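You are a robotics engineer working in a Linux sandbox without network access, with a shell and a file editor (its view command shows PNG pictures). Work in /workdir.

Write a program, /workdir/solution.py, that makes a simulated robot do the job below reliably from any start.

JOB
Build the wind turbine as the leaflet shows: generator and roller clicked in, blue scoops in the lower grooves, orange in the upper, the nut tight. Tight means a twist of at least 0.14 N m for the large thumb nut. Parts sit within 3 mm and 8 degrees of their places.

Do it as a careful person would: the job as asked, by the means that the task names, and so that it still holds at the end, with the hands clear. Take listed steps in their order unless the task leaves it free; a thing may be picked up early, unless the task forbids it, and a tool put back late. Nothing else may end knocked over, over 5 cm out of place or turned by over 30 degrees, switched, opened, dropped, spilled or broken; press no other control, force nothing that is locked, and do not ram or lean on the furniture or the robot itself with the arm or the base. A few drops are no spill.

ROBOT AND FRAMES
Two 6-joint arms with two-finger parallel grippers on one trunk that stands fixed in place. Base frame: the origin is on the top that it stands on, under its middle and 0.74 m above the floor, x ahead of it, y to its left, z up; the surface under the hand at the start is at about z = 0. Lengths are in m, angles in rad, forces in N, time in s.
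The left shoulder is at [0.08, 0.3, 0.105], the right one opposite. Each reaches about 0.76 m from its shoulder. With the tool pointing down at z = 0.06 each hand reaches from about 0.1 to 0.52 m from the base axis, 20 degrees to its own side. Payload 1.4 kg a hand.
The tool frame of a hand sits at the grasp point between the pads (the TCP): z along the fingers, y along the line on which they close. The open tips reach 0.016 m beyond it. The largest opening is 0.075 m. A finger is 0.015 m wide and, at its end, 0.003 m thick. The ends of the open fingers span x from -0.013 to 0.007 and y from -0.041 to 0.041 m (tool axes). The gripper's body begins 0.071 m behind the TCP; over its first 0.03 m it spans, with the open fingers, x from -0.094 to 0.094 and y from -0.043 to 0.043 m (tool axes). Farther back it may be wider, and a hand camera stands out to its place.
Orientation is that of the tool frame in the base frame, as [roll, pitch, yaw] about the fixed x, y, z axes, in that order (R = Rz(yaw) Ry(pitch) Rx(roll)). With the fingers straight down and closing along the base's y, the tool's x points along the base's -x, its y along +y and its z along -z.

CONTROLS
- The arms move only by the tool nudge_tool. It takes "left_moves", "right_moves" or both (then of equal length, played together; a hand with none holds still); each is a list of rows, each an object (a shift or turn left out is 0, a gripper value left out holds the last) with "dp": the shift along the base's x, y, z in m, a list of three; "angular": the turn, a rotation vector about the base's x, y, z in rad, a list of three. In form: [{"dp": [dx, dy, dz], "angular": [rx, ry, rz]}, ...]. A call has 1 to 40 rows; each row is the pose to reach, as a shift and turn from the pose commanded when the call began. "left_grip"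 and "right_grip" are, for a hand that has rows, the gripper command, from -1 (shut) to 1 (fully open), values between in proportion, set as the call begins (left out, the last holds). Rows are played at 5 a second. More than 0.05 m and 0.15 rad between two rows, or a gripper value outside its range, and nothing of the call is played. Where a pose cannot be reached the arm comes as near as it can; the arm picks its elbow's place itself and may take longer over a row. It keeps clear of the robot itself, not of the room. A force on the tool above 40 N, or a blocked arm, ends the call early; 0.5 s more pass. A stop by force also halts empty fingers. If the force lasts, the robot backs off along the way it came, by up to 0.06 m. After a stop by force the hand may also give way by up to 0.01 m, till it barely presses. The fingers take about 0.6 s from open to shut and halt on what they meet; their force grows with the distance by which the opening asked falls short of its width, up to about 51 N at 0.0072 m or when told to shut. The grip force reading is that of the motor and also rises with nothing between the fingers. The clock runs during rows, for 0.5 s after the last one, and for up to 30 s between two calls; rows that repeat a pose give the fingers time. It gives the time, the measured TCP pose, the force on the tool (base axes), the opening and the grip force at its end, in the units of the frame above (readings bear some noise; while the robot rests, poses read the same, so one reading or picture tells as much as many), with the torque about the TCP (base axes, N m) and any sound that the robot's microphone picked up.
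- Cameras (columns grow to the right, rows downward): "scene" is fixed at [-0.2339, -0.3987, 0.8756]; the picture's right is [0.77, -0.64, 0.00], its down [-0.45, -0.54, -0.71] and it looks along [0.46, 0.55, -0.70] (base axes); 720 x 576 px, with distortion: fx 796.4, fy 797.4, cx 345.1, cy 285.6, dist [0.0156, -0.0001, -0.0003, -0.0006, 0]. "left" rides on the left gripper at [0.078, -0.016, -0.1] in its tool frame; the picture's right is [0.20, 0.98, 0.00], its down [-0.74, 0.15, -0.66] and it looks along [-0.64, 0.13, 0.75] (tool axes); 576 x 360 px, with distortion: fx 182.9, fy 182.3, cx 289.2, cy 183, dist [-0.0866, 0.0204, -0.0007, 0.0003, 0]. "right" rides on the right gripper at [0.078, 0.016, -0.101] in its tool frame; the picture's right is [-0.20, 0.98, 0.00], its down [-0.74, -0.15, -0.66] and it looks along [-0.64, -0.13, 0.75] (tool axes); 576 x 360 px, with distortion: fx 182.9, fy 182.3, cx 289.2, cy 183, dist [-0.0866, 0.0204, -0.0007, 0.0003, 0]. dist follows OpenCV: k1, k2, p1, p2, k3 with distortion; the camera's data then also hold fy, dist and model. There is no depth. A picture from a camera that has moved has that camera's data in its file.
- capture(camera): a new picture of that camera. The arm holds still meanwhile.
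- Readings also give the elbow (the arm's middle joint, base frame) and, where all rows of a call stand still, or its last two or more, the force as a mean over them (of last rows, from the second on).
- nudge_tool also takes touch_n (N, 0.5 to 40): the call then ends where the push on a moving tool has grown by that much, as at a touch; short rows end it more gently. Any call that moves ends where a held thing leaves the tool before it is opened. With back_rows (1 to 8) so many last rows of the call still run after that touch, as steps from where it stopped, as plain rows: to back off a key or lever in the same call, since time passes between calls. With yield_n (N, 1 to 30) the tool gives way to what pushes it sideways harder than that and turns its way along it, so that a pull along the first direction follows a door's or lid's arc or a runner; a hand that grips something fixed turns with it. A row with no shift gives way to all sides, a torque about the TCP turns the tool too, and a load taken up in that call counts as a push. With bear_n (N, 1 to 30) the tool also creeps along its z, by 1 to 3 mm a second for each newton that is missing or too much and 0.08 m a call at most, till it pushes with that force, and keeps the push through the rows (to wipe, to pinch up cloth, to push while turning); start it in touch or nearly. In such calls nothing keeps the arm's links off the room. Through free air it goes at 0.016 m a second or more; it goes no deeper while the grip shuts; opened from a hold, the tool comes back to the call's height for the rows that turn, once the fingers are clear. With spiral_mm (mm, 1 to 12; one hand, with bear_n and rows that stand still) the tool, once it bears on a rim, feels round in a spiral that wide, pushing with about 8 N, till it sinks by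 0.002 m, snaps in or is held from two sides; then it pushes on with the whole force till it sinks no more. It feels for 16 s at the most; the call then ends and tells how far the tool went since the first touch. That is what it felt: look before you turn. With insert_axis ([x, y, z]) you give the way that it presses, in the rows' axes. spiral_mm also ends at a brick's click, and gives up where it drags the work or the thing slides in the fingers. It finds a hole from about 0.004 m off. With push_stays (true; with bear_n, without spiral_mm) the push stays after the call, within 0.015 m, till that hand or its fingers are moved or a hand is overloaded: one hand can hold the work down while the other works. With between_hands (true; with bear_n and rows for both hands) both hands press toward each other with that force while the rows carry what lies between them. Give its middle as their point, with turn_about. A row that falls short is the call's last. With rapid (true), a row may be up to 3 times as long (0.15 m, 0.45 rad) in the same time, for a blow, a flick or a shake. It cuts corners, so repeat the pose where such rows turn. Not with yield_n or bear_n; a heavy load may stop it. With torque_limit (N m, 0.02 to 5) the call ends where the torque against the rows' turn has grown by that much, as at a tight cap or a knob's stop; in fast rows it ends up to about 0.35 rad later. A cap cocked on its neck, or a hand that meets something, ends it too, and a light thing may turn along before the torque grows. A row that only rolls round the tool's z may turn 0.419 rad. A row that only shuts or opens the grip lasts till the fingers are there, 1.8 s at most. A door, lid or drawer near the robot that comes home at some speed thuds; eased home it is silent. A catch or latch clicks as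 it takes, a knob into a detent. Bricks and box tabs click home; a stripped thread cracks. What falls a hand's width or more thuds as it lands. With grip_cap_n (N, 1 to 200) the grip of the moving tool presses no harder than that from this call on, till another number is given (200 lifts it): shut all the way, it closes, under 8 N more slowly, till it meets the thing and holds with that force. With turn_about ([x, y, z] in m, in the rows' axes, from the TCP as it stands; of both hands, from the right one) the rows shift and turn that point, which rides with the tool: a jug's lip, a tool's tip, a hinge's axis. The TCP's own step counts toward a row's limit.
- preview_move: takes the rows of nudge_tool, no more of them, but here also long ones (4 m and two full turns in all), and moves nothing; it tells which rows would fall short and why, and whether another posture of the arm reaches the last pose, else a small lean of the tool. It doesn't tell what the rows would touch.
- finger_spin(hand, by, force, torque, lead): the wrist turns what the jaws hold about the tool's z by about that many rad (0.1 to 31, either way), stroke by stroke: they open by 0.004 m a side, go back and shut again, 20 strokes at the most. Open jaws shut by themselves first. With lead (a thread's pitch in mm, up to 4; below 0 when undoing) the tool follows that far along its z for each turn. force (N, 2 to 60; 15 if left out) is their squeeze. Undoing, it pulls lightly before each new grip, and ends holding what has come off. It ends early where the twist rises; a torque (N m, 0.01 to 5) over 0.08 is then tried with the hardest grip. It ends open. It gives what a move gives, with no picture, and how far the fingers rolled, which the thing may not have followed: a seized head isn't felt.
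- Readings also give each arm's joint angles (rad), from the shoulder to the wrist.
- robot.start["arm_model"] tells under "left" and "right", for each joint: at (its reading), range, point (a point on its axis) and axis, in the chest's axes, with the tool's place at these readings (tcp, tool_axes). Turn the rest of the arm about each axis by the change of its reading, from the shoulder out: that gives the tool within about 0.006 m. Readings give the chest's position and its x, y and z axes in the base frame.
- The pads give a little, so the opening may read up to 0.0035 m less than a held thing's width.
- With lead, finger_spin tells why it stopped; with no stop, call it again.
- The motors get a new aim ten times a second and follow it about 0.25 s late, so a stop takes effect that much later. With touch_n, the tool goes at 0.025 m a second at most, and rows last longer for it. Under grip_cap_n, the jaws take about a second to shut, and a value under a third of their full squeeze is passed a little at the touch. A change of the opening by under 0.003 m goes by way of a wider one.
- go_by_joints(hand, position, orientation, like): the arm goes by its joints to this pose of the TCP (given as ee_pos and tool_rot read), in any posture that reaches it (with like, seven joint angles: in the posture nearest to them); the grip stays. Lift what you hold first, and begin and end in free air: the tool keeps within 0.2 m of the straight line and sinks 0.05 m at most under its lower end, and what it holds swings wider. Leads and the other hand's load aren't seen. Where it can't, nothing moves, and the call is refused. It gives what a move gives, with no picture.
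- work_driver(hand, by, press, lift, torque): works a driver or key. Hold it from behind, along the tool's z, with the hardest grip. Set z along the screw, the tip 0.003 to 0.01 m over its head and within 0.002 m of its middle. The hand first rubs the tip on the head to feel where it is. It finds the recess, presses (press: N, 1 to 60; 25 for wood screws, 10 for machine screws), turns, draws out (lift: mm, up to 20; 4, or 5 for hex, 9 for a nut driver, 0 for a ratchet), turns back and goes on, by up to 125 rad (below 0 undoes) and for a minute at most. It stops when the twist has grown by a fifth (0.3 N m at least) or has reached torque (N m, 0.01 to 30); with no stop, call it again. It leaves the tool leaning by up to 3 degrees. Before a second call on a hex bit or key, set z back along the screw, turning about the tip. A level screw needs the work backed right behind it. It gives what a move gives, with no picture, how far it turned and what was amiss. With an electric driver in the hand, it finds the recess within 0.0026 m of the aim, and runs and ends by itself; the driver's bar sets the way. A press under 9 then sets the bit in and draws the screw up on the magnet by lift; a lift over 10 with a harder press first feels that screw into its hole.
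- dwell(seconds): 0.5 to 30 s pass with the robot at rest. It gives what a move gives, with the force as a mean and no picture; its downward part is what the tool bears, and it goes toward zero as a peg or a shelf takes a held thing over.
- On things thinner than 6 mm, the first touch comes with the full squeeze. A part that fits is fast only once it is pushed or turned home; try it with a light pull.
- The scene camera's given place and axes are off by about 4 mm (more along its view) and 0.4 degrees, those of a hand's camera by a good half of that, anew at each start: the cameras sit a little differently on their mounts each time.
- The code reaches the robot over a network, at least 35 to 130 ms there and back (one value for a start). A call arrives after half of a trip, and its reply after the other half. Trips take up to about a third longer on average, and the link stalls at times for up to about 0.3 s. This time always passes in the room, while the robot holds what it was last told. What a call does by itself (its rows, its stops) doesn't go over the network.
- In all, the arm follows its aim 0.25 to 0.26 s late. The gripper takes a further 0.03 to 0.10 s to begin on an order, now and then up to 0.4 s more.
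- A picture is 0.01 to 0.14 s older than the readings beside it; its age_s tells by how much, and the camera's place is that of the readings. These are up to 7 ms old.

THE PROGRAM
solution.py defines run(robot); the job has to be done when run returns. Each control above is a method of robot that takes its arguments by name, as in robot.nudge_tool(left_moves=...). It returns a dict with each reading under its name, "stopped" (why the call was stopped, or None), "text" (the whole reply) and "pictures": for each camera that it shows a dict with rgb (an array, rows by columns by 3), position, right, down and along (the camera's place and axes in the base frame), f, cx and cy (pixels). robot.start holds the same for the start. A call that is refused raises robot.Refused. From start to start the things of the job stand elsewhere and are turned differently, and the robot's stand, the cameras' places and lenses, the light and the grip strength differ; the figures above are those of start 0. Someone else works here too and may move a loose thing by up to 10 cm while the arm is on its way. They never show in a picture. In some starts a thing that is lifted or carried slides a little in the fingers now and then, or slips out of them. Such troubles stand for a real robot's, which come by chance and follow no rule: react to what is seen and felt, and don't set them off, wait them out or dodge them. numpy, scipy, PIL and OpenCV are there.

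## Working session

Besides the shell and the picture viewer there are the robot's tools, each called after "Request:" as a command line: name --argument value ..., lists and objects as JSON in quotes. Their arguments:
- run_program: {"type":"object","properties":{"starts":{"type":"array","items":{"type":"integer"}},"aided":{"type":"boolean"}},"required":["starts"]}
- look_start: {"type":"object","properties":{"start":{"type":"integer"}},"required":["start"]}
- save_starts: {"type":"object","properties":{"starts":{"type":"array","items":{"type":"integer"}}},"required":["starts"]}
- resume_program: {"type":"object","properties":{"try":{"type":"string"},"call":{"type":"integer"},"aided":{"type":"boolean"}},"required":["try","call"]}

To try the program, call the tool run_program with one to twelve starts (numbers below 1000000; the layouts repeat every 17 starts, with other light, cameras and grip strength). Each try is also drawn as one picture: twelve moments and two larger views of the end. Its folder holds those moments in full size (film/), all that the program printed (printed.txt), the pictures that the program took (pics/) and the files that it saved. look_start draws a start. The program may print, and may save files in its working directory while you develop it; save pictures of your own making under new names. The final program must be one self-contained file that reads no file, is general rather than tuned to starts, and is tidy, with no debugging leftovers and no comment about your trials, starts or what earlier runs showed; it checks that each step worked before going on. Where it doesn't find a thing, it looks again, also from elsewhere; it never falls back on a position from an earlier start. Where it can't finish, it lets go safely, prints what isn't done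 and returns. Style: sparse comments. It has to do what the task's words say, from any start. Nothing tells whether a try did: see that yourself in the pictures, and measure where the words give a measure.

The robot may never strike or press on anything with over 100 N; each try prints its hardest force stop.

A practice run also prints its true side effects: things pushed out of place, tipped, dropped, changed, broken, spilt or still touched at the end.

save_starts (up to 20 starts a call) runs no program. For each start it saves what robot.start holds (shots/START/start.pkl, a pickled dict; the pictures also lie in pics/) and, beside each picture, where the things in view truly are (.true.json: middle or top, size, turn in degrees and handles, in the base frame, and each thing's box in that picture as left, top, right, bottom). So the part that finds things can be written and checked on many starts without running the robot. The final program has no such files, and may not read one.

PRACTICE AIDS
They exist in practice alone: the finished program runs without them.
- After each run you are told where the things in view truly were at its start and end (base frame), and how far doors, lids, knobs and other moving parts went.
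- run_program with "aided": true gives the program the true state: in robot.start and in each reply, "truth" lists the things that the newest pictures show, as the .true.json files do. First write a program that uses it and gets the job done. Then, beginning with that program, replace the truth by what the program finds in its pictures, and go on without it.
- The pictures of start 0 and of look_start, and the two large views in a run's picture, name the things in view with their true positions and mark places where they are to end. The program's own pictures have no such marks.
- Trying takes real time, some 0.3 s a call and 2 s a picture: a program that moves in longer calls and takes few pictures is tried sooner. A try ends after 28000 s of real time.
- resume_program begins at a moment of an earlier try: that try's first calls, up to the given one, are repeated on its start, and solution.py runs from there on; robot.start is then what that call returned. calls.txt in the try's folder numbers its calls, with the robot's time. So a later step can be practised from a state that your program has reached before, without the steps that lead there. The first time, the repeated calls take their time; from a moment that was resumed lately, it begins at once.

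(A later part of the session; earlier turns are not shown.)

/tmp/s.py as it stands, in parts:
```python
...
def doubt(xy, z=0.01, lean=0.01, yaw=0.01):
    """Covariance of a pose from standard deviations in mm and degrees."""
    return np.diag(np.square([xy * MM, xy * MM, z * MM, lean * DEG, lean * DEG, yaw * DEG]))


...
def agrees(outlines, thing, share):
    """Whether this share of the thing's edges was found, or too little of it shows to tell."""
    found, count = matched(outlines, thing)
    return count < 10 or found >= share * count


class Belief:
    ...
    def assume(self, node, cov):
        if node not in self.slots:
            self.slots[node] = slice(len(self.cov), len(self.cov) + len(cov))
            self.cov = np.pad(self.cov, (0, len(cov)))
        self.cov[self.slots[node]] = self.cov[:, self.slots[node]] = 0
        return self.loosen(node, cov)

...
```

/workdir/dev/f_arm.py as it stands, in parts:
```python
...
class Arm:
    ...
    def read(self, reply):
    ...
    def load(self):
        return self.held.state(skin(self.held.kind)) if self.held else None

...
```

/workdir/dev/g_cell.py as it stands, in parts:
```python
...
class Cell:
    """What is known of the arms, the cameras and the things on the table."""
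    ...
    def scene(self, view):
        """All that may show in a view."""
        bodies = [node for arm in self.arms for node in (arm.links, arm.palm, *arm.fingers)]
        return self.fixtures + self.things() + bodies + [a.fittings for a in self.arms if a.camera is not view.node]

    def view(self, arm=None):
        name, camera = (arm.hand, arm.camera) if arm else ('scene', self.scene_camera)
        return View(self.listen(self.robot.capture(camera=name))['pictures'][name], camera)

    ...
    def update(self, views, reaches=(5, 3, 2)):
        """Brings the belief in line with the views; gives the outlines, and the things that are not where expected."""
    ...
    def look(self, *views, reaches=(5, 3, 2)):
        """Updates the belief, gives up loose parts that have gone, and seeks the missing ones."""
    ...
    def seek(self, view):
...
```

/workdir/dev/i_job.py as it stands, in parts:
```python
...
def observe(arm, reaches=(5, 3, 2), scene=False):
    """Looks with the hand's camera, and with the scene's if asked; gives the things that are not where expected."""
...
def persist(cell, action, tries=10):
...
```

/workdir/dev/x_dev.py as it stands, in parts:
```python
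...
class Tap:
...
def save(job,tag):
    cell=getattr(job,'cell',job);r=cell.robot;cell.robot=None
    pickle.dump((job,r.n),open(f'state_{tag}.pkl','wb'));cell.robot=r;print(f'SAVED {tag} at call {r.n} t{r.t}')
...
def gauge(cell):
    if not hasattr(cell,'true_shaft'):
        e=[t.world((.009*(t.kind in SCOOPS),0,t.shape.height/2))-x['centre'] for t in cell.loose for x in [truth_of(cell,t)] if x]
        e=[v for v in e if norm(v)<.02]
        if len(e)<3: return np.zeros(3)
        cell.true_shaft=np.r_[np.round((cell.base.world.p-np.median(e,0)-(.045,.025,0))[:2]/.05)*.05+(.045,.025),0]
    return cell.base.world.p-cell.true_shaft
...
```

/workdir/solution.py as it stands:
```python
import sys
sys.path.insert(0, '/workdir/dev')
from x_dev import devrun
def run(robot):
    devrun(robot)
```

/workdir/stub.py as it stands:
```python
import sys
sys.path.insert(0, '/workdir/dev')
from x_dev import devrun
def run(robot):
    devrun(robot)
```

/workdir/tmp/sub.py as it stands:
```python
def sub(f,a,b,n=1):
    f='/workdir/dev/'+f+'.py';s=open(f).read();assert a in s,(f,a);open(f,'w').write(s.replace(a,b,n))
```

View /workdir/tmp/a.png

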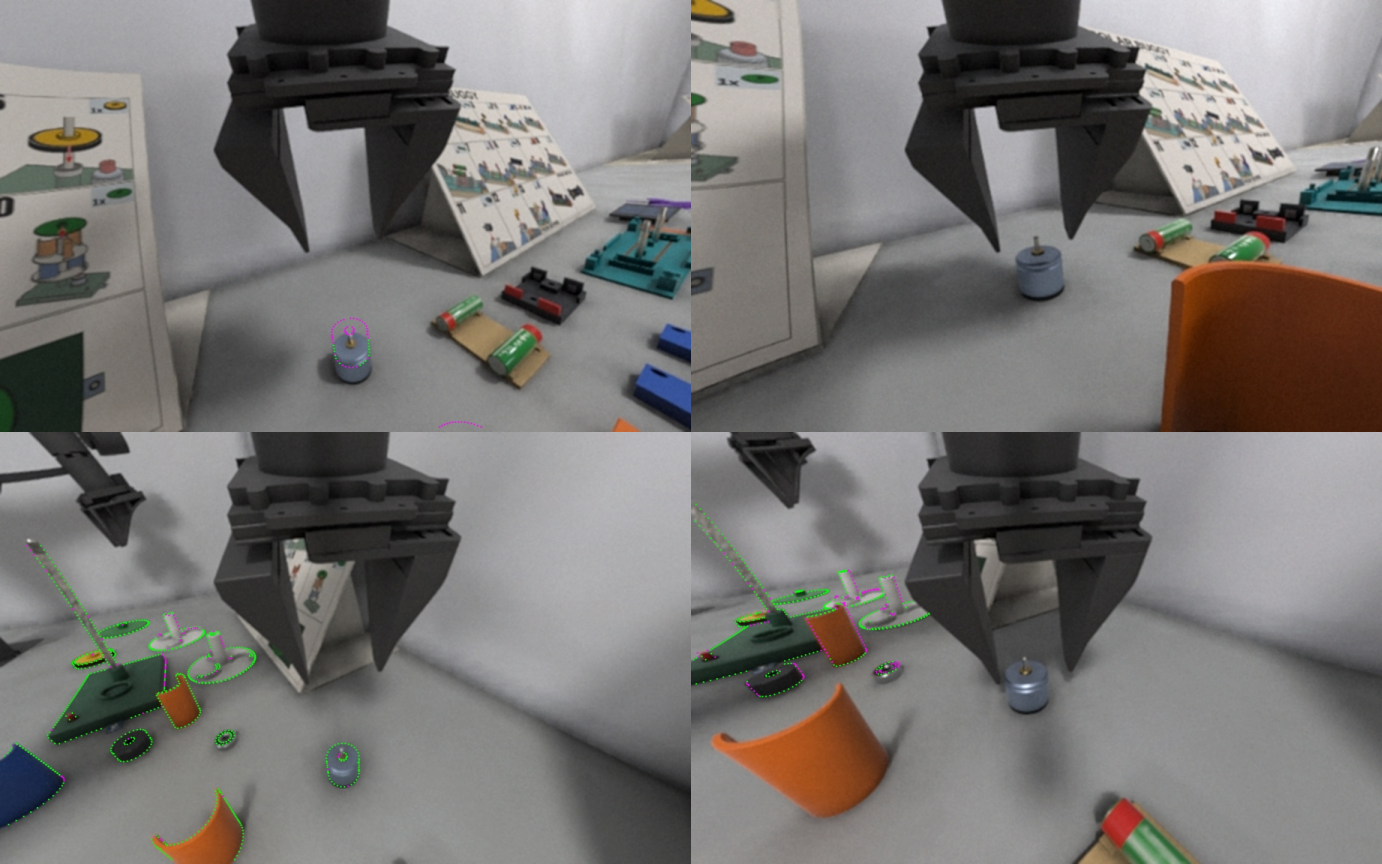

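```bash
cd /workdir && cat > tmp/e.py <<'E'
from sub import sub
sub('g_cell','''            self.belief.assume(base, doubt(10, yaw=5)).fit([(view, [base], self.scene(view))], (4, 2))
            self.seek(view)
''','''            self.belief.assume(base, doubt(10, yaw=5))
            self.look(self.view(), reaches=NARROW if view.node is self.scene_camera else WIDE)
''')
sub('i_job','''WIDE = (10, 5, 3, 2)


''','')
sub('g_cell',''''roller': 1, 'bearing': 1}
''',''''roller': 1, 'bearing': 1}
# How far edges are sought from where they are expected, round by round (pixels).
NARROW, WIDE = (5, 3, 2), (10, 5, 3, 2)
''')
sub('g_cell','def update(self, views, reaches=(5, 3, 2))','def update(self, views, reaches=NARROW)')
sub('g_cell','def look(self, *views, reaches=(5, 3, 2))','def look(self, *views, reaches=NARROW)')
sub('g_cell','reaches=(10, 5, 3, 2))','reaches=WIDE)')
sub('i_job','def observe(arm, reaches=(5, 3, 2)','def observe(arm, reaches=NARROW')
sub('i_job','things), (5, 3, 2))','things), NARROW)')
sub('x_dev',"cell=Cell(Tap(robot));persist(cell,cell.explore,2);gauge(cell);save(cell,'s0')\n    try:","cell=Cell(Tap(robot))\n    try:\n        if not state: persist(cell,cell.explore,2);gauge(cell);save(cell,'s0')")
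E
PYTHONPATH=tmp python3 tmp/e.py; cp stub.py solution.py; rm -rf dev_046; cp -r dev dev_046; df -h /workdir | tail -1
```

```text
/dev/vda        252G  9.2G   73G  12% /
```

Request:
run_program --starts '[121,122,136,137,138,139,140,141,142,143,144,145]' --aided true

```text
start 121: the program ran to its end; ended at 680 s after 522 calls; force stops 0; side effects: none; picture: runs/046_start121/film.png
truly, at the start (base frame, m): ball bearing middle [0.453, 0.048, 0.004], turned -138.0 degrees; drive wheel middle [0.301, 0.447, 0.007], turned 47.0 degrees; rotor plate middle [0.43, 0.562, 0.028], turned 43.0 degrees; blue scoop middle [0.215, 0.33, 0.026], turned -89.0 degrees; blue scoop middle [0.299, 0.136, 0.026], turned -77.0 degrees; blue scoop middle [0.243, 0.107, 0.026], turned 19.0 degrees; rotor plate middle [0.447, 0.313, 0.028], turned 71.0 degrees; orange scoop middle [0.186, 0.186, 0.026], turned -130.0 degrees; orange scoop middle [0.356, 0.008, 0.026], turned 7.0 degrees; orange scoop middle [0.225, -0.073, 0.026], turned -73.0 degrees; rotor disc middle [0.148, 0.512, 0.007], turned -154.0 degrees; generator middle [0.386, 0.423, 0.018], turned 70.0 degrees; drive roller middle [0.235, 0.19, 0.006], turned -129.0 degrees; large thumb nut middle [0.392, 0.088, 0.008], turned -149.0 degrees; axle keeper middle [0.395, -0.22, 0.005], turned -90.0 degrees; buggy chassis middle [0.455, -0.41, 0.028], turned -90.0 degrees
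truly, at the end (base frame, m): rotor plate middle [0.38, 0.619, 0.028], turned 43.0 degrees; blue scoop middle [0.315, 0.282, 0.087], turned 152.0 degrees; blue scoop middle [0.355, 0.245, 0.087], turned -90.0 degrees; blue scoop middle [0.367, 0.298, 0.087], turned 30.0 degrees; rotor plate middle [0.345, 0.275, 0.086], turned 30.0 degrees; orange scoop middle [0.186, 0.186, 0.026], turned -130.0 degrees; orange scoop middle [0.356, 0.008, 0.026], turned 7.0 degrees; orange scoop middle [0.225, -0.073, 0.026], turned -73.0 degrees; rotor disc middle [0.148, 0.512, 0.007], turned -154.0 degrees; generator middle [0.345, 0.24, 0.034], turned 11.0 degrees; drive roller middle [0.345, 0.24, 0.048], turned -166.0 degrees; large thumb nut middle [0.392, 0.088, 0.008], turned -149.0 degrees; roof panel middle [0.485, -0.588, 0.014], turned -90.0 degrees; buggy chassis middle [0.455, -0.41, 0.028], turned -90.0 degrees
Trying again: the fingers missed the plate.
Trying again: the fingers missed the plate.
Trying again: the fingers missed the plate.
Trying again: the fingers missed the plate.
Trying again: the fingers missed the plate.
Trying again: the fingers missed the plate.
Trying again: the fingers missed the plate.
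Trying again: the fingers missed the plate.
Trying again: the fingers missed the plate.
Trying again: the fingers missed the plate.
STOPPED the fingers missed the plate
real 749 clicks 2
tries grbbwpbbb

start 122: the program ran to its end; ended at 1258 s after 840 calls; force stops 0; side effects: none; picture: runs/046_start122/film.png
truly, at the start (base frame, m): ball bearing middle [0.404, -0.166, 0.004], turned -41.0 degrees; drive wheel middle [0.229, 0.172, 0.007], turned 137.0 degrees; rotor plate middle [0.365, 0.173, 0.028], turned 131.0 degrees; blue scoop middle [0.087, 0.132, 0.026], turned 87.0 degrees; blue scoop middle [0.163, -0.138, 0.026], turned 25.0 degrees; blue scoop middle [0.256, -0.133, 0.026], turned -145.0 degrees; rotor plate middle [0.429, 0.001, 0.028], turned 94.0 degrees; orange scoop middle [0.375, -0.102, 0.026], turned -122.0 degrees; orange scoop middle [0.094, -0.032, 0.026], turned -33.0 degrees; orange scoop middle [0.38, -0.264, 0.026], turned -168.0 degrees; rotor disc middle [0.247, 0.341, 0.007], turned 22.0 degrees; generator middle [0.484, -0.263, 0.018], turned 86.0 degrees; drive roller middle [0.155, -0.065, 0.006], turned 120.0 degrees; large thumb nut middle [0.32, -0.121, 0.008], turned 35.0 degrees; solar battery middle [0.421, -0.368, 0.011], turned 90.0 degrees; bumper middle [0.345, -0.355, 0.007], turned -90.0 degrees
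truly, at the end (base frame, m): rotor plate middle [0.295, 0.025, 0.086], turned 151.0 degrees; blue scoop middle [0.305, -0.005, 0.087], turned -90.0 degrees; blue scoop middle [0.265, 0.032, 0.087], turned 152.0 degrees; rotor plate middle [0.295, 0.025, 0.142], turned 92.0 degrees; orange scoop middle [0.275, 0.001, 0.143], turned -150.0 degrees; orange scoop middle [0.285, 0.054, 0.143], turned 92.0 degrees; rotor disc middle [0.295, 0.025, 0.177], turned -99.0 degrees; generator middle [0.295, -0.01, 0.034], turned -178.0 degrees; large thumb nut middle [0.295, 0.025, 0.192], turned 71.0 degrees; buggy chassis middle [0.405, -0.66, 0.028], turned -90.0 degrees; wheel axle middle [0.235, -0.38, 0.022], turned -90.0 degrees; axle keeper middle [0.345, -0.41, 0.005], turned -90.0 degrees; roof panel middle [0.435, -0.838, 0.014], turned -90.0 degrees; twin cell holder middle [0.44, -0.46, 0.009], turned -90.0 degrees; bumper middle [0.345, -0.355, 0.007], turned -90.0 degrees; solar battery middle [0.421, -0.368, 0.011], turned 90.0 degrees
real 1236 clicks 2
tries grbwpbbbpooodn

start 136: the program ran to its end; ended at 1086 s after 790 calls; force stops 0; side effects: none; picture: runs/046_start136/film.png
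truly, at the start (base frame, m): ball bearing middle [0.45, -0.047, 0.004], turned 93.0 degrees; drive wheel middle [0.209, 0.466, 0.007], turned 172.0 degrees; rotor plate middle [0.353, 0.29, 0.028], turned -89.0 degrees; blue scoop middle [0.123, 0.179, 0.026], turned 180.0 degrees; blue scoop middle [0.508, -0.01, 0.026], turned -128.0 degrees; blue scoop middle [0.228, 0.006, 0.026], turned -135.0 degrees; rotor plate middle [0.48, 0.13, 0.028], turned -90.0 degrees; orange scoop middle [0.305, -0.071, 0.026], turned -134.0 degrees; orange scoop middle [0.196, 0.068, 0.026], turned 14.0 degrees; orange scoop middle [0.222, 0.123, 0.026], turned -55.0 degrees; rotor disc middle [0.428, 0.466, 0.007], turned -172.0 degrees; generator middle [0.313, -0.178, 0.018], turned -62.0 degrees; drive roller middle [0.16, -0.009, 0.006], turned -71.0 degrees; large thumb nut middle [0.438, 0.007, 0.008], turned -77.0 degrees; axle keeper middle [0.395, -0.31, 0.005], turned -90.0 degrees; bumper middle [0.395, -0.255, 0.007], turned -90.0 degrees
truly, at the end (base frame, m): rotor plate middle [0.345, 0.125, 0.142], turned -150.0 degrees; blue scoop middle [0.354, 0.094, 0.087], turned -92.0 degrees; blue scoop middle [0.315, 0.132, 0.087], turned 149.0 degrees; rotor plate middle [0.345, 0.125, 0.086], turned -90.0 degrees; orange scoop middle [0.324, 0.102, 0.143], turned -151.0 degrees; orange scoop middle [0.376, 0.118, 0.143], turned -29.0 degrees; rotor disc middle [0.345, 0.125, 0.177], turned 151.0 degrees; generator middle [0.345, 0.09, 0.034], turned -38.0 degrees; large thumb nut middle [0.345, 0.125, 0.192], turned -53.0 degrees; buggy chassis middle [0.455, -0.56, 0.028], turned -90.0 degrees; roof panel middle [0.485, -0.738, 0.014], turned -90.0 degrees
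real 1099 clicks 2
tries grbwpbbbpooodn

start 137: the program ran to its end; ended at 1079 s after 779 calls; force stops 0; side effects: none; picture: runs/046_start137/film.png
truly, at the start (base frame, m): ball bearing middle [0.272, 0.067, 0.004], turned -53.0 degrees; drive wheel middle [0.157, 0.029, 0.007], turned -38.0 degrees; rotor plate middle [0.414, 0.321, 0.028], turned -73.0 degrees; blue scoop middle [0.185, -0.063, 0.026], turned 15.0 degrees; blue scoop middle [0.37, -0.075, 0.026], turned 123.0 degrees; blue scoop middle [0.264, 0.256, 0.026], turned -3.0 degrees; rotor plate middle [0.457, 0.149, 0.028], turned -160.0 degrees; orange scoop middle [0.273, 0.338, 0.026], turned -44.0 degrees; orange scoop middle [0.212, -0.116, 0.026], turned 49.0 degrees; orange scoop middle [0.442, -0.079, 0.026], turned 136.0 degrees; rotor disc middle [0.208, 0.442, 0.007], turned 156.0 degrees; generator middle [0.132, -0.116, 0.018], turned -60.0 degrees; drive roller middle [0.391, 0.009, 0.006], turned -84.0 degrees; large thumb nut middle [0.453, -0.003, 0.008], turned -56.0 degrees; axle keeper middle [0.395, -0.32, 0.005], turned -90.0 degrees; axle keeper middle [0.395, -0.26, 0.005], turned -90.0 degrees
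truly, at the end (base frame, m): rotor plate middle [0.345, 0.175, 0.086], turned -82.0 degrees; blue scoop middle [0.314, 0.178, 0.087], turned 157.0 degrees; blue scoop middle [0.358, 0.146, 0.087], turned -83.0 degrees; rotor plate middle [0.345, 0.175, 0.142], turned -149.0 degrees; orange scoop middle [0.324, 0.152, 0.143], turned -149.0 degrees; rotor disc middle [0.345, 0.175, 0.177], turned 71.0 degrees; generator middle [0.345, 0.14, 0.034], turned 36.0 degrees; large thumb nut middle [0.345, 0.175, 0.192], turned 3.0 degrees; roof panel middle [0.485, -0.688, 0.014], turned -90.0 degrees; buggy chassis middle [0.455, -0.51, 0.028], turned -90.0 degrees; wheel axle middle [0.285, -0.31, 0.022], turned -90.0 degrees; axle keeper middle [0.395, -0.32, 0.005], turned -90.0 degrees; wheel axle middle [0.285, -0.23, 0.022], turned -90.0 degrees
slid plate 28.2 45.0 [-3.2  -0.22 -0.37  0.44 -0.54  0.2 ]
slid orange 8.3 13.3 [-3.12  1.29  1.01  0.79 -3.23  4.5 ]
askew 7.759209591982155 1.636802270592017
slid nut 3.3 12.9 [ 3.03  0.16  6.59 -0.2  -1.77  0.09]
real 1065 clicks 2
tries grbwpbbbpoooodn

start 138: the program ran to its end; ended at 1068 s after 767 calls; force stops 0; side effects: none; picture: runs/046_start138/film.png
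truly, at the start (base frame, m): ball bearing middle [0.453, 0.048, 0.004], turned -138.0 degrees; drive wheel middle [0.301, 0.447, 0.007], turned 47.0 degrees; rotor plate middle [0.43, 0.562, 0.028], turned 43.0 degrees; blue scoop middle [0.215, 0.33, 0.026], turned -89.0 degrees; blue scoop middle [0.299, 0.136, 0.026], turned -77.0 degrees; blue scoop middle [0.243, 0.107, 0.026], turned 19.0 degrees; rotor plate middle [0.447, 0.313, 0.028], turned 71.0 degrees; orange scoop middle [0.186, 0.186, 0.026], turned -130.0 degrees; orange scoop middle [0.356, 0.008, 0.026], turned 7.0 degrees; orange scoop middle [0.225, -0.073, 0.026], turned -73.0 degrees; rotor disc middle [0.148, 0.512, 0.007], turned -154.0 degrees; generator middle [0.386, 0.423, 0.018], turned 70.0 degrees; drive roller middle [0.235, 0.19, 0.006], turned -129.0 degrees; large thumb nut middle [0.392, 0.088, 0.008], turned -149.0 degrees; axle keeper middle [0.395, -0.22, 0.005], turned -90.0 degrees; buggy chassis middle [0.455, -0.41, 0.028], turned -90.0 degrees
truly, at the end (base frame, m): rotor plate middle [0.345, 0.275, 0.086], turned 30.0 degrees; blue scoop middle [0.315, 0.282, 0.087], turned 148.0 degrees; blue scoop middle [0.354, 0.245, 0.087], turned -90.0 degrees; rotor plate middle [0.345, 0.275, 0.142], turned 89.0 degrees; orange scoop middle [0.324, 0.253, 0.143], turned -150.0 degrees; orange scoop middle [0.376, 0.268, 0.143], turned -31.0 degrees; rotor disc middle [0.345, 0.275, 0.177], turned 134.0 degrees; generator middle [0.345, 0.24, 0.034], turned 10.0 degrees; large thumb nut middle [0.345, 0.275, 0.192], turned -77.0 degrees; roof panel middle [0.485, -0.588, 0.014], turned -90.0 degrees
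real 1015 clicks 2
tries grbbbwpbbbpooodn

start 139: the program ran to its end; ended at 1411 s after 1031 calls; force stops 0; side effects: none; picture: runs/046_start139/film.png
truly, at the start (base frame, m): ball bearing middle [0.404, -0.166, 0.004], turned -41.0 degrees; drive wheel middle [0.229, 0.172, 0.007], turned 137.0 degrees; rotor plate middle [0.365, 0.173, 0.028], turned 131.0 degrees; blue scoop middle [0.087, 0.132, 0.026], turned 87.0 degrees; blue scoop middle [0.163, -0.138, 0.026], turned 25.0 degrees; blue scoop middle [0.256, -0.133, 0.026], turned -145.0 degrees; rotor plate middle [0.429, 0.001, 0.028], turned 94.0 degrees; orange scoop middle [0.375, -0.102, 0.026], turned -122.0 degrees; orange scoop middle [0.094, -0.032, 0.026], turned -33.0 degrees; orange scoop middle [0.38, -0.264, 0.026], turned -168.0 degrees; rotor disc middle [0.247, 0.341, 0.007], turned 22.0 degrees; generator middle [0.484, -0.263, 0.018], turned 86.0 degrees; drive roller middle [0.155, -0.065, 0.006], turned 120.0 degrees; large thumb nut middle [0.32, -0.121, 0.008], turned 35.0 degrees; solar battery middle [0.421, -0.368, 0.011], turned 90.0 degrees; bumper middle [0.345, -0.355, 0.007], turned -90.0 degrees
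truly, at the end (base frame, m): rotor plate middle [0.295, 0.025, 0.086], turned 135.0 degrees; blue scoop middle [0.296, -0.007, 0.087], turned -104.0 degrees; blue scoop middle [0.267, 0.039, 0.087], turned 136.0 degrees; rotor plate middle [0.295, 0.025, 0.142], turned 90.0 degrees; orange scoop middle [0.274, 0.002, 0.143], turned -151.0 degrees; orange scoop middle [0.285, 0.054, 0.143], turned 90.0 degrees; rotor disc middle [0.295, 0.025, 0.177], turned -89.0 degrees; generator middle [0.295, -0.01, 0.034], turned -130.0 degrees; large thumb nut middle [0.295, 0.025, 0.192], turned 59.0 degrees; wheel axle middle [0.235, -0.46, 0.022], turned -90.0 degrees; buggy chassis middle [0.405, -0.66, 0.028], turned -90.0 degrees; axle keeper middle [0.345, -0.47, 0.005], turned -90.0 degrees; wheel axle middle [0.235, -0.38, 0.022], turned -90.0 degrees; axle keeper middle [0.345, -0.41, 0.005], turned -90.0 degrees; roof panel middle [0.435, -0.838, 0.014], turned -90.0 degrees; twin cell holder middle [0.44, -0.46, 0.009], turned -90.0 degrees
slid disc 0.9 8.8 [ 2.5  -0.11  5.44  0.28  0.94 -0.1 ]
real 1436 clicks 2
tries grbbbwpbbbbbbpooooooooodn

start 140: the program ran to its end; ended at 1244 s after 905 calls; force stops 0; side effects: none; picture: runs/046_start140/film.png
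truly, at the start (base frame, m): ball bearing middle [0.192, -0.059, 0.004], turned 53.0 degrees; drive wheel middle [0.185, 0.156, 0.007], turned 130.0 degrees; rotor plate middle [0.409, 0.326, 0.028], turned -81.0 degrees; blue scoop middle [0.337, -0.17, 0.026], turned -66.0 degrees; blue scoop middle [0.412, -0.088, 0.026], turned -44.0 degrees; blue scoop middle [0.252, -0.058, 0.026], turned -81.0 degrees; rotor plate middle [0.412, 0.022, 0.028], turned 92.0 degrees; orange scoop middle [0.556, -0.204, 0.026], turned -41.0 degrees; orange scoop middle [0.162, 0.019, 0.026], turned -74.0 degrees; orange scoop middle [0.18, -0.229, 0.026], turned 62.0 degrees; rotor disc middle [0.249, 0.373, 0.007], turned -26.0 degrees; generator middle [0.274, 0.251, 0.018], turned 140.0 degrees; drive roller middle [0.05, -0.064, 0.006], turned 10.0 degrees; large thumb nut middle [0.368, 0.153, 0.008], turned -60.0 degrees; solar battery middle [0.421, -0.318, 0.011], turned 90.0 degrees; bumper middle [0.345, -0.305, 0.007], turned -90.0 degrees
truly, at the end (base frame, m): rotor plate middle [0.295, 0.075, 0.086], turned -90.0 degrees; blue scoop middle [0.265, 0.082, 0.087], turned 150.0 degrees; rotor plate middle [0.295, 0.075, 0.142], turned 90.0 degrees; orange scoop middle [0.274, 0.052, 0.143], turned -151.0 degrees; orange scoop middle [0.286, 0.105, 0.143], turned 91.0 degrees; rotor disc middle [0.295, 0.075, 0.177], turned -110.0 degrees; large thumb nut middle [0.295, 0.075, 0.192], turned 48.0 degrees; buggy chassis middle [0.405, -0.61, 0.028], turned -90.0 degrees; wheel axle middle [0.235, -0.41, 0.022], turned -90.0 degrees; axle keeper middle [0.345, -0.42, 0.005], turned -90.0 degrees; roof panel middle [0.435, -0.788, 0.014], turned -90.0 degrees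; wheel axle middle [0.235, -0.33, 0.022], turned -90.0 degrees; axle keeper middle [0.345, -0.36, 0.005], turned -90.0 degrees; twin cell holder middle [0.44, -0.41, 0.009], turned -90.0 degrees; buggy leaflet middle [0.594, -0.61, 0.133], turned -90.0 degrees; bumper middle [0.345, -0.305, 0.007], turned -90.0 degrees
real 1204 clicks 2
tries grbbbwpbbbpooodn

start 141: the program ran to its end; ended at 1285 s after 906 calls; force stops 0; side effects: none; picture: runs/046_start141/film.png
truly, at the start (base frame, m): ball bearing middle [0.409, -0.06, 0.004], turned 112.0 degrees; drive wheel middle [0.34, 0.242, 0.007], turned 34.0 degrees; rotor plate middle [0.475, 0.213, 0.028], turned -90.0 degrees; blue scoop middle [0.191, 0.121, 0.026], turned -56.0 degrees; blue scoop middle [0.285, -0.135, 0.026], turned 180.0 degrees; blue scoop middle [0.293, -0.08, 0.026], turned 140.0 degrees; rotor plate middle [0.46, 0.074, 0.028], turned 36.0 degrees; orange scoop middle [0.265, -0.198, 0.026], turned 124.0 degrees; orange scoop middle [0.143, -0.109, 0.026], turned 52.0 degrees; orange scoop middle [0.236, -0.024, 0.026], turned -28.0 degrees; rotor disc middle [0.383, 0.388, 0.007], turned -58.0 degrees; generator middle [0.257, 0.035, 0.018], turned 121.0 degrees; drive roller middle [0.499, -0.077, 0.006], turned -137.0 degrees; large thumb nut middle [0.368, -0.214, 0.008], turned -47.0 degrees; bumper middle [0.395, -0.305, 0.007], turned -90.0 degrees; axle keeper middle [0.395, -0.36, 0.005], turned -90.0 degrees
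truly, at the end (base frame, m): rotor plate middle [0.345, 0.075, 0.142], turned -149.0 degrees; blue scoop middle [0.353, 0.045, 0.087], turned -91.0 degrees; blue scoop middle [0.315, 0.083, 0.087], turned 148.0 degrees; rotor plate middle [0.345, 0.075, 0.086], turned 28.0 degrees; orange scoop middle [0.325, 0.052, 0.143], turned -149.0 degrees; orange scoop middle [0.336, 0.104, 0.143], turned 91.0 degrees; rotor disc middle [0.345, 0.075, 0.177], turned -117.0 degrees; generator middle [0.345, 0.04, 0.034], turned 61.0 degrees; large thumb nut middle [0.345, 0.075, 0.192], turned 25.0 degrees; buggy chassis middle [0.455, -0.61, 0.028], turned -90.0 degrees; wheel axle middle [0.285, -0.33, 0.022], turned -90.0 degrees; roof panel middle [0.485, -0.788, 0.014], turned -90.0 degrees; bumper middle [0.395, -0.305, 0.007], turned -90.0 degrees
misread blue
Trying again: the fingers missed the blue.
Trying again: the fingers missed the blue.
Trying again: the fingers missed the blue.
Trying again: the fingers missed the blue.
Trying again: the fingers missed the blue.
misread blue
real 1303 clicks 2
tries grbwpbbbbbbpooodn

start 142: the program ran to its end; ended at 1084 s after 788 calls; force stops 0; side effects: none; picture: runs/046_start142/film.png
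truly, at the start (base frame, m): ball bearing middle [0.366, -0.088, 0.004], turned -1.0 degrees; drive wheel middle [0.233, 0.041, 0.007], turned 48.0 degrees; rotor plate middle [0.458, 0.365, 0.028], turned 109.0 degrees; blue scoop middle [0.259, 0.329, 0.026], turned 103.0 degrees; blue scoop middle [0.237, 0.265, 0.026], turned 38.0 degrees; blue scoop middle [0.223, 0.153, 0.026], turned -127.0 degrees; rotor plate middle [0.473, 0.187, 0.028], turned -88.0 degrees; orange scoop middle [0.178, -0.149, 0.026], turned -68.0 degrees; orange scoop middle [0.469, 0.037, 0.026], turned 120.0 degrees; orange scoop middle [0.412, 0.012, 0.026], turned 79.0 degrees; rotor disc middle [0.181, 0.463, 0.007], turned 124.0 degrees; generator middle [0.176, 0.282, 0.018], turned -62.0 degrees; drive roller middle [0.309, 0.252, 0.006], turned -118.0 degrees; large thumb nut middle [0.41, -0.152, 0.008], turned 164.0 degrees; axle keeper middle [0.395, -0.32, 0.005], turned -90.0 degrees; axle keeper middle [0.395, -0.26, 0.005], turned -90.0 degrees
truly, at the end (base frame, m): rotor plate middle [0.345, 0.175, 0.142], turned 88.0 degrees; blue scoop middle [0.354, 0.144, 0.087], turned -90.0 degrees; blue scoop middle [0.315, 0.182, 0.087], turned 150.0 degrees; rotor plate middle [0.345, 0.175, 0.086], turned -90.0 degrees; orange scoop middle [0.376, 0.167, 0.143], turned -31.0 degrees; orange scoop middle [0.323, 0.153, 0.143], turned -153.0 degrees; orange scoop middle [0.338, 0.205, 0.143], turned 88.0 degrees; rotor disc middle [0.345, 0.175, 0.177], turned 40.0 degrees; generator middle [0.345, 0.14, 0.034], turned -158.0 degrees; large thumb nut middle [0.345, 0.175, 0.192], turned -75.0 degrees; roof panel middle [0.485, -0.688, 0.014], turned -90.0 degrees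; buggy chassis middle [0.455, -0.51, 0.028], turned -90.0 degrees; wheel axle middle [0.285, -0.31, 0.022], turned -90.0 degrees; axle keeper middle [0.395, -0.32, 0.005], turned -90.0 degrees
real 1072 clicks 2
tries grbwpbbbbbbpooodn

start 143: the program ran to its end; ended at 402 s after 281 calls; force stops 0; side effects: none; picture: runs/046_start143/film.png
truly, at the start (base frame, m): ball bearing middle [0.21, -0.041, 0.004], turned 156.0 degrees; drive wheel middle [0.215, 0.314, 0.007], turned 29.0 degrees; rotor plate middle [0.202, 0.055, 0.028], turned 88.0 degrees; blue scoop middle [0.461, -0.098, 0.026], turned -180.0 degrees; blue scoop middle [0.145, -0.205, 0.026], turned 165.0 degrees; blue scoop middle [0.414, -0.174, 0.026], turned -62.0 degrees; rotor plate middle [0.446, 0.337, 0.028], turned -70.0 degrees; orange scoop middle [0.306, -0.023, 0.026], turned -118.0 degrees; orange scoop middle [0.26, -0.08, 0.026], turned 162.0 degrees; orange scoop middle [0.399, -0.116, 0.026], turned -112.0 degrees; rotor disc middle [0.23, 0.498, 0.007], turned 46.0 degrees; generator middle [0.403, -0.044, 0.018], turned 19.0 degrees; drive roller middle [0.283, -0.161, 0.006], turned -69.0 degrees; large thumb nut middle [0.429, 0.011, 0.008], turned 53.0 degrees; axle keeper middle [0.395, -0.31, 0.005], turned -90.0 degrees; bumper middle [0.395, -0.255, 0.007], turned -90.0 degrees
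truly, at the end (base frame, m): ball bearing middle [0.345, 0.125, 0.041], turned -172.0 degrees; drive wheel middle [0.206, 0.371, 0.007], turned 28.0 degrees; rotor plate middle [0.202, 0.055, 0.028], turned 88.0 degrees; blue scoop middle [0.461, -0.098, 0.026], turned -180.0 degrees; blue scoop middle [0.145, -0.205, 0.026], turned 165.0 degrees; blue scoop middle [0.414, -0.174, 0.026], turned -62.0 degrees; rotor plate middle [0.446, 0.337, 0.028], turned -70.0 degrees; orange scoop middle [0.306, -0.023, 0.026], turned -118.0 degrees; orange scoop middle [0.26, -0.08, 0.026], turned 162.0 degrees; orange scoop middle [0.399, -0.116, 0.026], turned -112.0 degrees; rotor disc middle [0.23, 0.498, 0.007], turned 46.0 degrees; generator middle [0.345, 0.09, 0.034], turned 32.0 degrees; drive roller middle [0.345, 0.09, 0.048], turned -154.0 degrees; large thumb nut middle [0.429, 0.011, 0.008], turned 53.0 degrees; buggy chassis middle [0.455, -0.56, 0.028], turned -90.0 degrees; roof panel middle [0.485, -0.738, 0.014], turned -90.0 degrees
Trying again: the fingers missed the wheel.
Trying again: the fingers missed the wheel.
Trying again: the wheel is too near the robot for this grasp.
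  [198 t273.1] left hand out of reach, approached as far as the arm can: row 34 (row 34: t
Trying again: the wheel is too near the robot for this grasp.
Trying again: the fingers missed the wheel.
Trying again: the fingers missed the wheel.
Trying again: the fingers missed the wheel.
Trying again: the fingers missed the wheel.
Trying again: the fingers missed the wheel.
STOPPED the fingers missed the wheel
real 477 clicks 2
tries ggrb

start 144: the program ran to its end; ended at 1097 s after 783 calls; force stops 0; side effects: none; picture: runs/046_start144/film.png
truly, at the start (base frame, m): ball bearing middle [0.466, 0.047, 0.004], turned -176.0 degrees; drive wheel middle [0.2, 0.172, 0.007], turned -72.0 degrees; rotor plate middle [0.427, 0.401, 0.028], turned -154.0 degrees; blue scoop middle [0.202, -0.145, 0.026], turned 13.0 degrees; blue scoop middle [0.173, 0.102, 0.026], turned 101.0 degrees; blue scoop middle [0.262, -0.064, 0.026], turned -81.0 degrees; rotor plate middle [0.479, 0.254, 0.028], turned -89.0 degrees; orange scoop middle [0.274, 0.225, 0.026], turned 162.0 degrees; orange scoop middle [0.279, 0.051, 0.026], turned -86.0 degrees; orange scoop middle [0.553, -0.094, 0.026], turned 75.0 degrees; rotor disc middle [0.26, 0.584, 0.007], turned 95.0 degrees; generator middle [0.219, 0.271, 0.018], turned -64.0 degrees; drive roller middle [0.434, -0.032, 0.006], turned 81.0 degrees; large thumb nut middle [0.373, 0.057, 0.008], turned -9.0 degrees; axle keeper middle [0.395, -0.27, 0.005], turned -90.0 degrees; axle keeper middle [0.395, -0.21, 0.005], turned -90.0 degrees
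truly, at the end (base frame, m): rotor plate middle [0.345, 0.225, 0.086], turned 147.0 degrees; blue scoop middle [0.352, 0.195, 0.087], turned -93.0 degrees; blue scoop middle [0.316, 0.234, 0.087], turned 146.0 degrees; rotor plate middle [0.345, 0.225, 0.142], turned -152.0 degrees; orange scoop middle [0.323, 0.203, 0.143], turned -150.0 degrees; orange scoop middle [0.375, 0.217, 0.143], turned -32.0 degrees; orange scoop middle [0.337, 0.255, 0.143], turned 88.0 degrees; rotor disc middle [0.345, 0.225, 0.177], turned 23.0 degrees; generator middle [0.345, 0.19, 0.034], turned -148.0 degrees; large thumb nut middle [0.345, 0.225, 0.192], turned 64.0 degrees; roof panel middle [0.485, -0.638, 0.014], turned -90.0 degrees; buggy chassis middle [0.455, -0.46, 0.028], turned -90.0 degrees; wheel axle middle [0.285, -0.26, 0.022], turned -90.0 degrees
real 1082 clicks 2
tries grbbbwpbbbpooodn

start 145: the program ran to its end; ended at 1294 s after 897 calls; force stops 0; side effects: none; picture: runs/046_start145/film.png
truly, at the start (base frame, m): ball bearing middle [0.045, -0.144, 0.004], turned -17.0 degrees; drive wheel middle [0.301, 0.207, 0.007], turned 81.0 degrees; rotor plate middle [0.201, -0.018, 0.028], turned -133.0 degrees; blue scoop middle [0.184, -0.154, 0.026], turned -151.0 degrees; blue scoop middle [0.43, 0.15, 0.026], turned 175.0 degrees; blue scoop middle [0.371, -0.174, 0.026], turned -178.0 degrees; rotor plate middle [0.471, 0.041, 0.028], turned -95.0 degrees; orange scoop middle [0.255, -0.19, 0.026], turned -43.0 degrees; orange scoop middle [0.431, -0.159, 0.026], turned -163.0 degrees; orange scoop middle [0.324, -0.267, 0.026], turned 76.0 degrees; rotor disc middle [0.462, 0.359, 0.007], turned 175.0 degrees;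 generator middle [0.203, 0.192, 0.018], turned -117.0 degrees; drive roller middle [0.447, -0.216, 0.006], turned 164.0 degrees; large thumb nut middle [0.355, -0.078, 0.008], turned 43.0 degrees; bumper middle [0.395, -0.305, 0.007], turned -90.0 degrees; axle keeper middle [0.395, -0.36, 0.005], turned -90.0 degrees
truly, at the end (base frame, m): rotor plate middle [0.345, 0.075, 0.142], turned -151.0 degrees; blue scoop middle [0.354, 0.044, 0.087], turned -92.0 degrees; blue scoop middle [0.314, 0.082, 0.087], turned 148.0 degrees; rotor plate middle [0.345, 0.075, 0.086], turned -90.0 degrees; orange scoop middle [0.376, 0.067, 0.143], turned -31.0 degrees; orange scoop middle [0.324, 0.052, 0.143], turned -152.0 degrees; orange scoop middle [0.336, 0.105, 0.143], turned 89.0 degrees; rotor disc middle [0.345, 0.075, 0.177], turned 102.0 degrees; generator middle [0.345, 0.04, 0.034], turned -165.0 degrees; large thumb nut middle [0.345, 0.075, 0.192], turned 91.0 degrees; wheel axle middle [0.285, -0.41, 0.022], turned -90.0 degrees; buggy chassis middle [0.455, -0.61, 0.028], turned -90.0 degrees; axle keeper middle [0.395, -0.42, 0.005], turned -90.0 degrees; roof panel middle [0.485, -0.788, 0.014], turned -90.0 degrees; twin cell holder middle [0.49, -0.41, 0.009], turned -90.0 degrees
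misread blue
slid orange 0.7 5.7 [ 3.14 -2.36  3.49 -3.74 -0.19 -8.06]
real 1259 clicks 2
tries grbwpbbbpooodn
```

```bash
cd /workdir && for r in 121 143 141; do echo == $r; grep -v "sink\|twist" runs/046_start$r/v.txt | grep -m2 -B5 "missed" | cut -c1-150; done; python3 - <<'E'
import cv2,numpy as np,re
ims=[]
for r in (121,143,141):
    t=open(f'runs/046_start{r}/v.txt').read();t=t[:t.index('missed')];n=int(re.findall(r'\[(\d+) t[\d.]+\] every row',t)[-1])-1
    ims.append(np.vstack([cv2.resize(cv2.imread(f'runs/046_start{r}/v{n:04d}_h.jpg')[100:,200:950],(430,355),interpolation=cv2.INTER_AREA),cv2.resize(cv2.imread(f'runs/046_start{r}/v{n:04d}_s.jpg')[200:1000,200:1200],(430,344),interpolation=cv2.INTER_AREA)]))
cv2.imwrite('tmp/a.png',np.hstack(ims))
E
```

```text
== 121
SAVED s4 at call 200 t244.5
plan plate 2.1 left [432. 568.] tilt 42 arc -30 spot None
  [206 t254.5] every row is in reach
  [209 t258.6] look (0, 0) 0.4s ODD plate(50.9 -52.8 0 0.1)
  [213 t261.5] look (676, 714) 2.3s ODD plate(50.9 -52.8 0 0.1)
Trying again: the fingers missed the plate.
--
plan plate 1.6 left [431. 566.] tilt 37 arc 15 spot None
  [401 t487.5] look (472, 510) 2.5s ODD plate(50.8 -53 0 0.1)
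  [402 t487.5] every row is in reach
  [405 t492.4] look (0, 13) 1.6s ODD plate(50.8 -53 0 0.1)
  [409 t495.5] look (477, 513) 1.6s ODD plate(50.8 -53 0 0.1)
Trying again: the fingers missed the plate.
== 143
SAVED s3 at call 163 t201.9
plan wheel 2.0 left [209. 316.] tilt 45 arc 156 spot None
  [168 t212.7] every row is in reach
  [171 t217.1] look (148, 204) 1.2s ODD wheel(2.8 -54.7 -0.5)
  [175 t219.9] look (1129, 1198) 1.9s ODD wheel(2.8 -54.7 -0.5)
Trying again: the fingers missed the wheel.
plan wheel 2.7 left [209. 316.] tilt 40 arc 24 spot None
  [181 t235.5] look (1350, 1482) 5.6s ODD wheel(2.8 -54.7 -0.5)
  [182 t235.5] every row is in reach
  [185 t240.9] look (259, 339) 2.8s ODD wheel(2.8 -54.8 -0.5)
  [189 t244.2] look (1217, 1335) 3.1s ODD wheel(2.8 -54.8 -0.5)
Trying again: the fingers missed the wheel.
== 141
plan blue 7.4 left [ 279. -159.] tilt 30 arc 14 spot [140.   1.   0.]
  [356 t454.4] look (653, 720) 2.9s ODD blue(2.5 -20.8 -0 112.7)
  [357 t454.4] every row is in reach
  [360 t459.6] look (164, 205) 0.6s ODD blue(2.5 -20.8 -0 112.7)
  [364 t462.4] look (533, 599) 2.2s ODD generator(1.1 0 0) blue(2.5 -20.8 -0 112.7)
Trying again: the fingers missed the blue.
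plan blue 7.8 left [ 279. -159.] tilt 40 arc -39 spot [140.   1.   0.]
  [368 t470.1] look (707, 742) 2.0s ODD blue(2.5 -20.8 -0 112.7)
  [369 t470.1] every row is in reach
  [372 t474.9] look (121, 164) 0.6s ODD blue(2.5 -20.8 -0 112.7)
  [376 t478.1] look (621, 689) 2.1s ODD blue(2.5 -20.8 -0 112.6)
Trying again: the fingers missed the blue.
```

View /workdir/tmp/a.png

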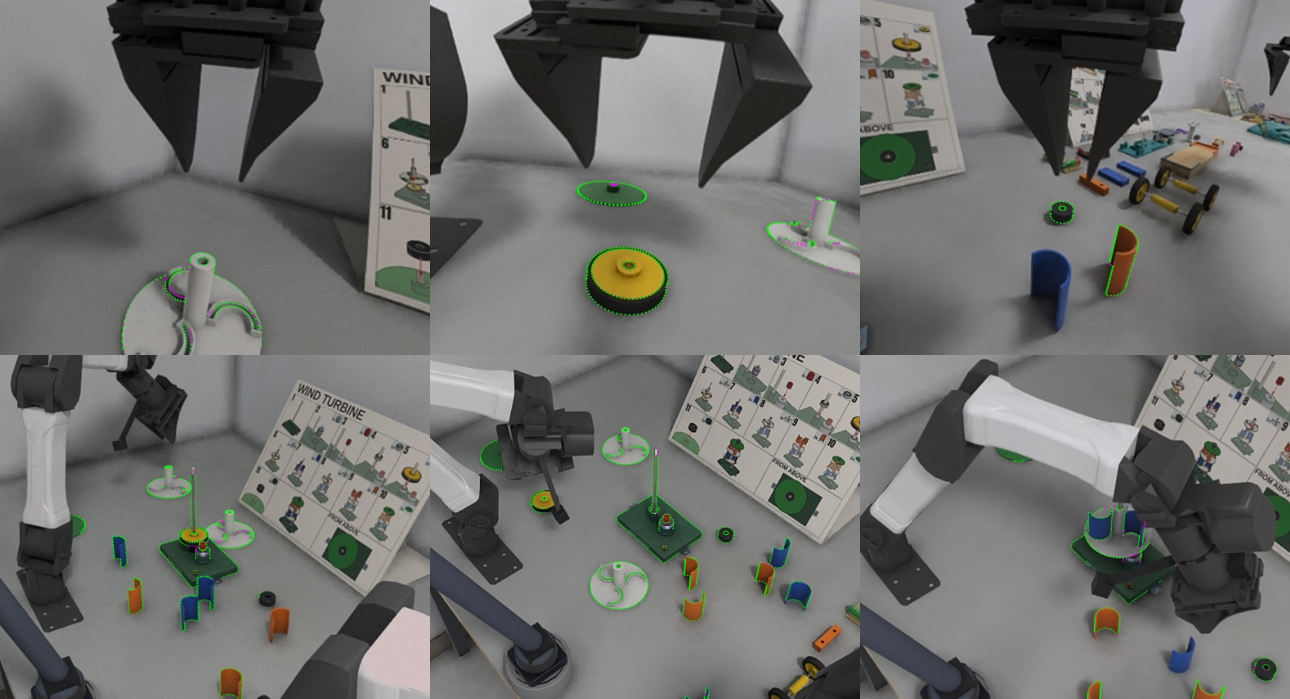

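```bash
cd /workdir && cat > tmp/e.py <<'E'
from sub import sub
sub('g_cell','''        for part in [part for part in self.loose if not agrees(outlines, part, 0.85)]:
''','''        for part in [part for part in self.loose if part in odd or not agrees(outlines, part, 0.85)]:
''')
E
PYTHONPATH=tmp python3 tmp/e.py; cat tmp/spin.py; cat > tmp/spin2.py <<'E'
"""changes of both plates' true yaw over a run"""
import pickle,sys,re,numpy as np
for run in sys.argv[1:]:
    f=open('/workdir/runs/'+run+'/log.pkl','rb');last={};out=[]
    S={int(b):a for a,b in re.findall(r'SAVED (s\d+) at call (\d+)',open('/workdir/runs/'+run+'/v.txt').read())}
    while f.peek(1):
        n,name,k,r=pickle.load(f)
        for t in r.get('truth') or []:
            if 'plate' in t['name'] and round(t['centre'][2],3) in(.086,.142):
                u='U' if t['centre'][2]>.1 else 'L';y=(t['yaw']+(150 if u=='U' else 90)+60)%120-60
                if u not in last or abs(y-last[u])>=3: out.append(f"{n}{name[0]}{'' if 'left_grip' not in k else 'C' if k['left_grip']==-1 else 'O'}:{u}{y:.0f}");last[u]=y
        if n in S and out: out.append('|'+S[n])
    print(run,*out)
E
python3 tmp/spin2.py $(ls runs | grep "04[346]_")
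```

```text
"""jumps in the yaw of plates on the shaft"""
import pickle,sys,glob,numpy as np
for run in sorted(sum((glob.glob('/workdir/runs/'+a+'*') for a in sys.argv[1:]),[])):
    f=open(run+'/log.pkl','rb');last={};out=[];gap=0
    while f.peek(1):
        n,name,k,r=pickle.load(f)
        if name!='capture': gap=r['left_finger_gap'];what=f"{name[:2]}{len(k.get('left_moves',[]))}"
        for t in r.get('truth') or []:
            z=round(t['centre'][2]*1e3) if 'centre' in t else 0
            if t['name']=='rotor plate' and (abs(z-86)<2 or abs(z-142)<2):
                key=z>100
                if key in last and abs((t['yaw']-last[key][0]+60)%120-60)>=3: out.append(f"{'LU'[key]}{last[key][1]}-{n}:{what}:g{gap*1e3:.0f}:{(t['yaw']-last[key][0]+60)%120-60:+.0f}")
                last[key]=(t['yaw'],n)
    print(run.split('/')[-1],*out,'end',[(v[0]+90+60*k+60)%120-60 for k,v in last.items()])
043_start104 269g:L0 |s5 |s6 |s7 |s8 451g:U-1 |s9 |s10 |s11 587n:U-4 |s12 |s13 |s14
043_start105 281nO:L0 |s5 |s6 |s7 |s8 452g:U2 |s9 |s10 |s11 |s12 |s13 |s14
043_start107 285nO:L0 |s5 |s6 388g:L-3 415n:L-9 419g:L-23 420g:L-32 421g:L-38 463g:L-41 473n:L-47 498g:L-51 597g:L-48 603n:L-44 604n:L-41 605n:L-38 606n:L-35 607n:L-32 609n:L-25 610n:L-22 611n:L-18 612n:L-13 614n:L-8 615n:L-3 |s7 |s8 725g:U0 |s9 |s10 816g:U-3 |s11 |s12 |s13 |s14
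043_start110 236nO:L0 |s5 |s6 326nO:L-4 |s7
043_start113 228nO:L1 |s5 |s6 |s7 334n:L-2 |s8 453g:U1 |s9 |s10 |s11 |s12 |s13 |s14
043_start115 262g:L1 |s5 |s6 |s7 |s8 475g:U-1 |s9 |s10 |s11 |s12 |s13 |s14
043_start117 259g:L1 |s5 |s6 |s7
043_start119 253g:L-2 |s5 |s6 329g:L1 |s7 |s8 430g:U0 |s9 |s10 |s11 560n:U-3 |s12 |s13 |s14
043_start120 232g:L0 |s5 |s6 |s7 391g:L-3 414nC:L0 |s8 461g:U-1 |s9 |s10 567n:U-5 |s11 |s12 |s13 |s14
043_start123 246g:L0 |s5 |s6 |s7 |s8 497nO:U0 |s9 535nC:L-3 537n:U-10 |s10 580n:U-5 583nO:U-1 |s11 713nO:U4 |s12 |s13 |s14
043_start124 256g:L-1 |s5 |s6 |s7 |s8 462g:U0 |s9 |s10 |s11 |s12 |s13 |s14
043_start128 260g:L0 |s5 |s6 370g:L-3 |s7 448nC:L1 |s8 493g:U0 |s9 |s10 |s11 |s12 |s13 |s14
044_start121
044_start122
044_start125 265nO:L0 |s5 |s6 |s7 416g:L-3 449n:L0 |s8 499nO:U0 |s9 |s10 |s11 |s12 |s13 |s14
044_start126 279g:L0 |s5 |s6 366nC:L3 |s7 |s8 482g:U0 |s9 |s10 567nO:L0 568n:U-4 |s11 629n:U-7 648n:U0 |s12 |s13 |s14
044_start127 232g:L0 |s5 |s6 |s7 |s8 416nO:U-1 |s9 |s10 476n:L-5 476n:U-6 502n:U-3 503n:U0 |s11 |s12 |s13 |s14
044_start129 276nO:L1 |s5 |s6 |s7 |s8 528g:U0 |s9 |s10 |s11 |s12 |s13 |s14
044_start130 222nO:L0 |s5 |s6 |s7 |s8 430g:U0 |s9 |s10 |s11 584n:U-3 608g:U0 659g:U3 785g:U6 792nC:U-2 |s12 |s13 |s14
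044_start131 261g:L0 |s5 |s6 |s7 |s8 476g:U-1 |s9 |s10 |s11 |s12 |s13 |s14
044_start132
044_start133 247g:L0 |s5 |s6 |s7 |s8 449nO:U-1 |s9 |s10 |s11 |s12 |s13 |s14
044_start134 225g:L0 |s5 |s6 |s7 |s8 434nO:U-2 |s9 |s10 |s11 607n:U-6 632nO:U-1 |s12 |s13 |s14
044_start135 256g:L0 |s5 |s6 |s7 |s8 436g:U0 |s9 |s10 |s11 |s12 |s13 |s14
046_start121 259g:L0 |s5 |s6 |s7 |s8
046_start122 295g:L0 |s5 |s6 |s7 |s8 480g:U1 |s9 |s10 |s11 |s12 |s13 |s14
046_start136 255g:L0 |s5 |s6 |s7 |s8 466g:U0 |s9 |s10 |s11 |s12 |s13 |s14
046_start137 235g:L1 |s5 |s6 |s7 |s8 412g:U-2 |s9 |s10 |s11 562n:U-7 584n:L4 585n:L8 587nO:U2 |s12 |s13 |s14
046_start138 254g:L0 |s5 |s6 |s7 |s8 434g:U-1 |s9 |s10 |s11 |s12 |s13 |s14
046_start139 372g:L0 |s5 |s6 |s7 |s8 591g:U1 |s9 |s10 674g:U4 677n:U8 687g:U11 701g:U14 727g:U18 741g:U22 763n:L-3 764n:L-6 765n:L-9 766n:L-13 769nO:U0 |s11 |s12 |s13 |s14
046_start140 294nO:L0 |s5 |s6 |s7 |s8 533g:U0 |s9 |s10 |s11 |s12 |s13 |s14
046_start141 257g:L-1 |s5 303nO:L-4 |s6 347nC:L0 |s7 |s8 580nO:U8 |s9 624nO:U0 |s10 |s11 |s12 |s13 |s14
046_start142 231nO:L0 |s5 |s6 |s7 |s8 457g:U0 |s9 |s10 |s11 |s12 |s13 |s14
046_start143
046_start144 255nO:L0 |s5 |s6 |s7 |s8 432g:U0 |s9 476n:U-7 |s10 492n:L-3 492n:U-10 514n:U-7 518n:U-2 |s11 |s12 |s13 |s14
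046_start145 286g:L0 |s5 |s6 |s7 |s8 535g:U0 |s9 |s10 625g:U-3 |s11 |s12 |s13 |s14
```

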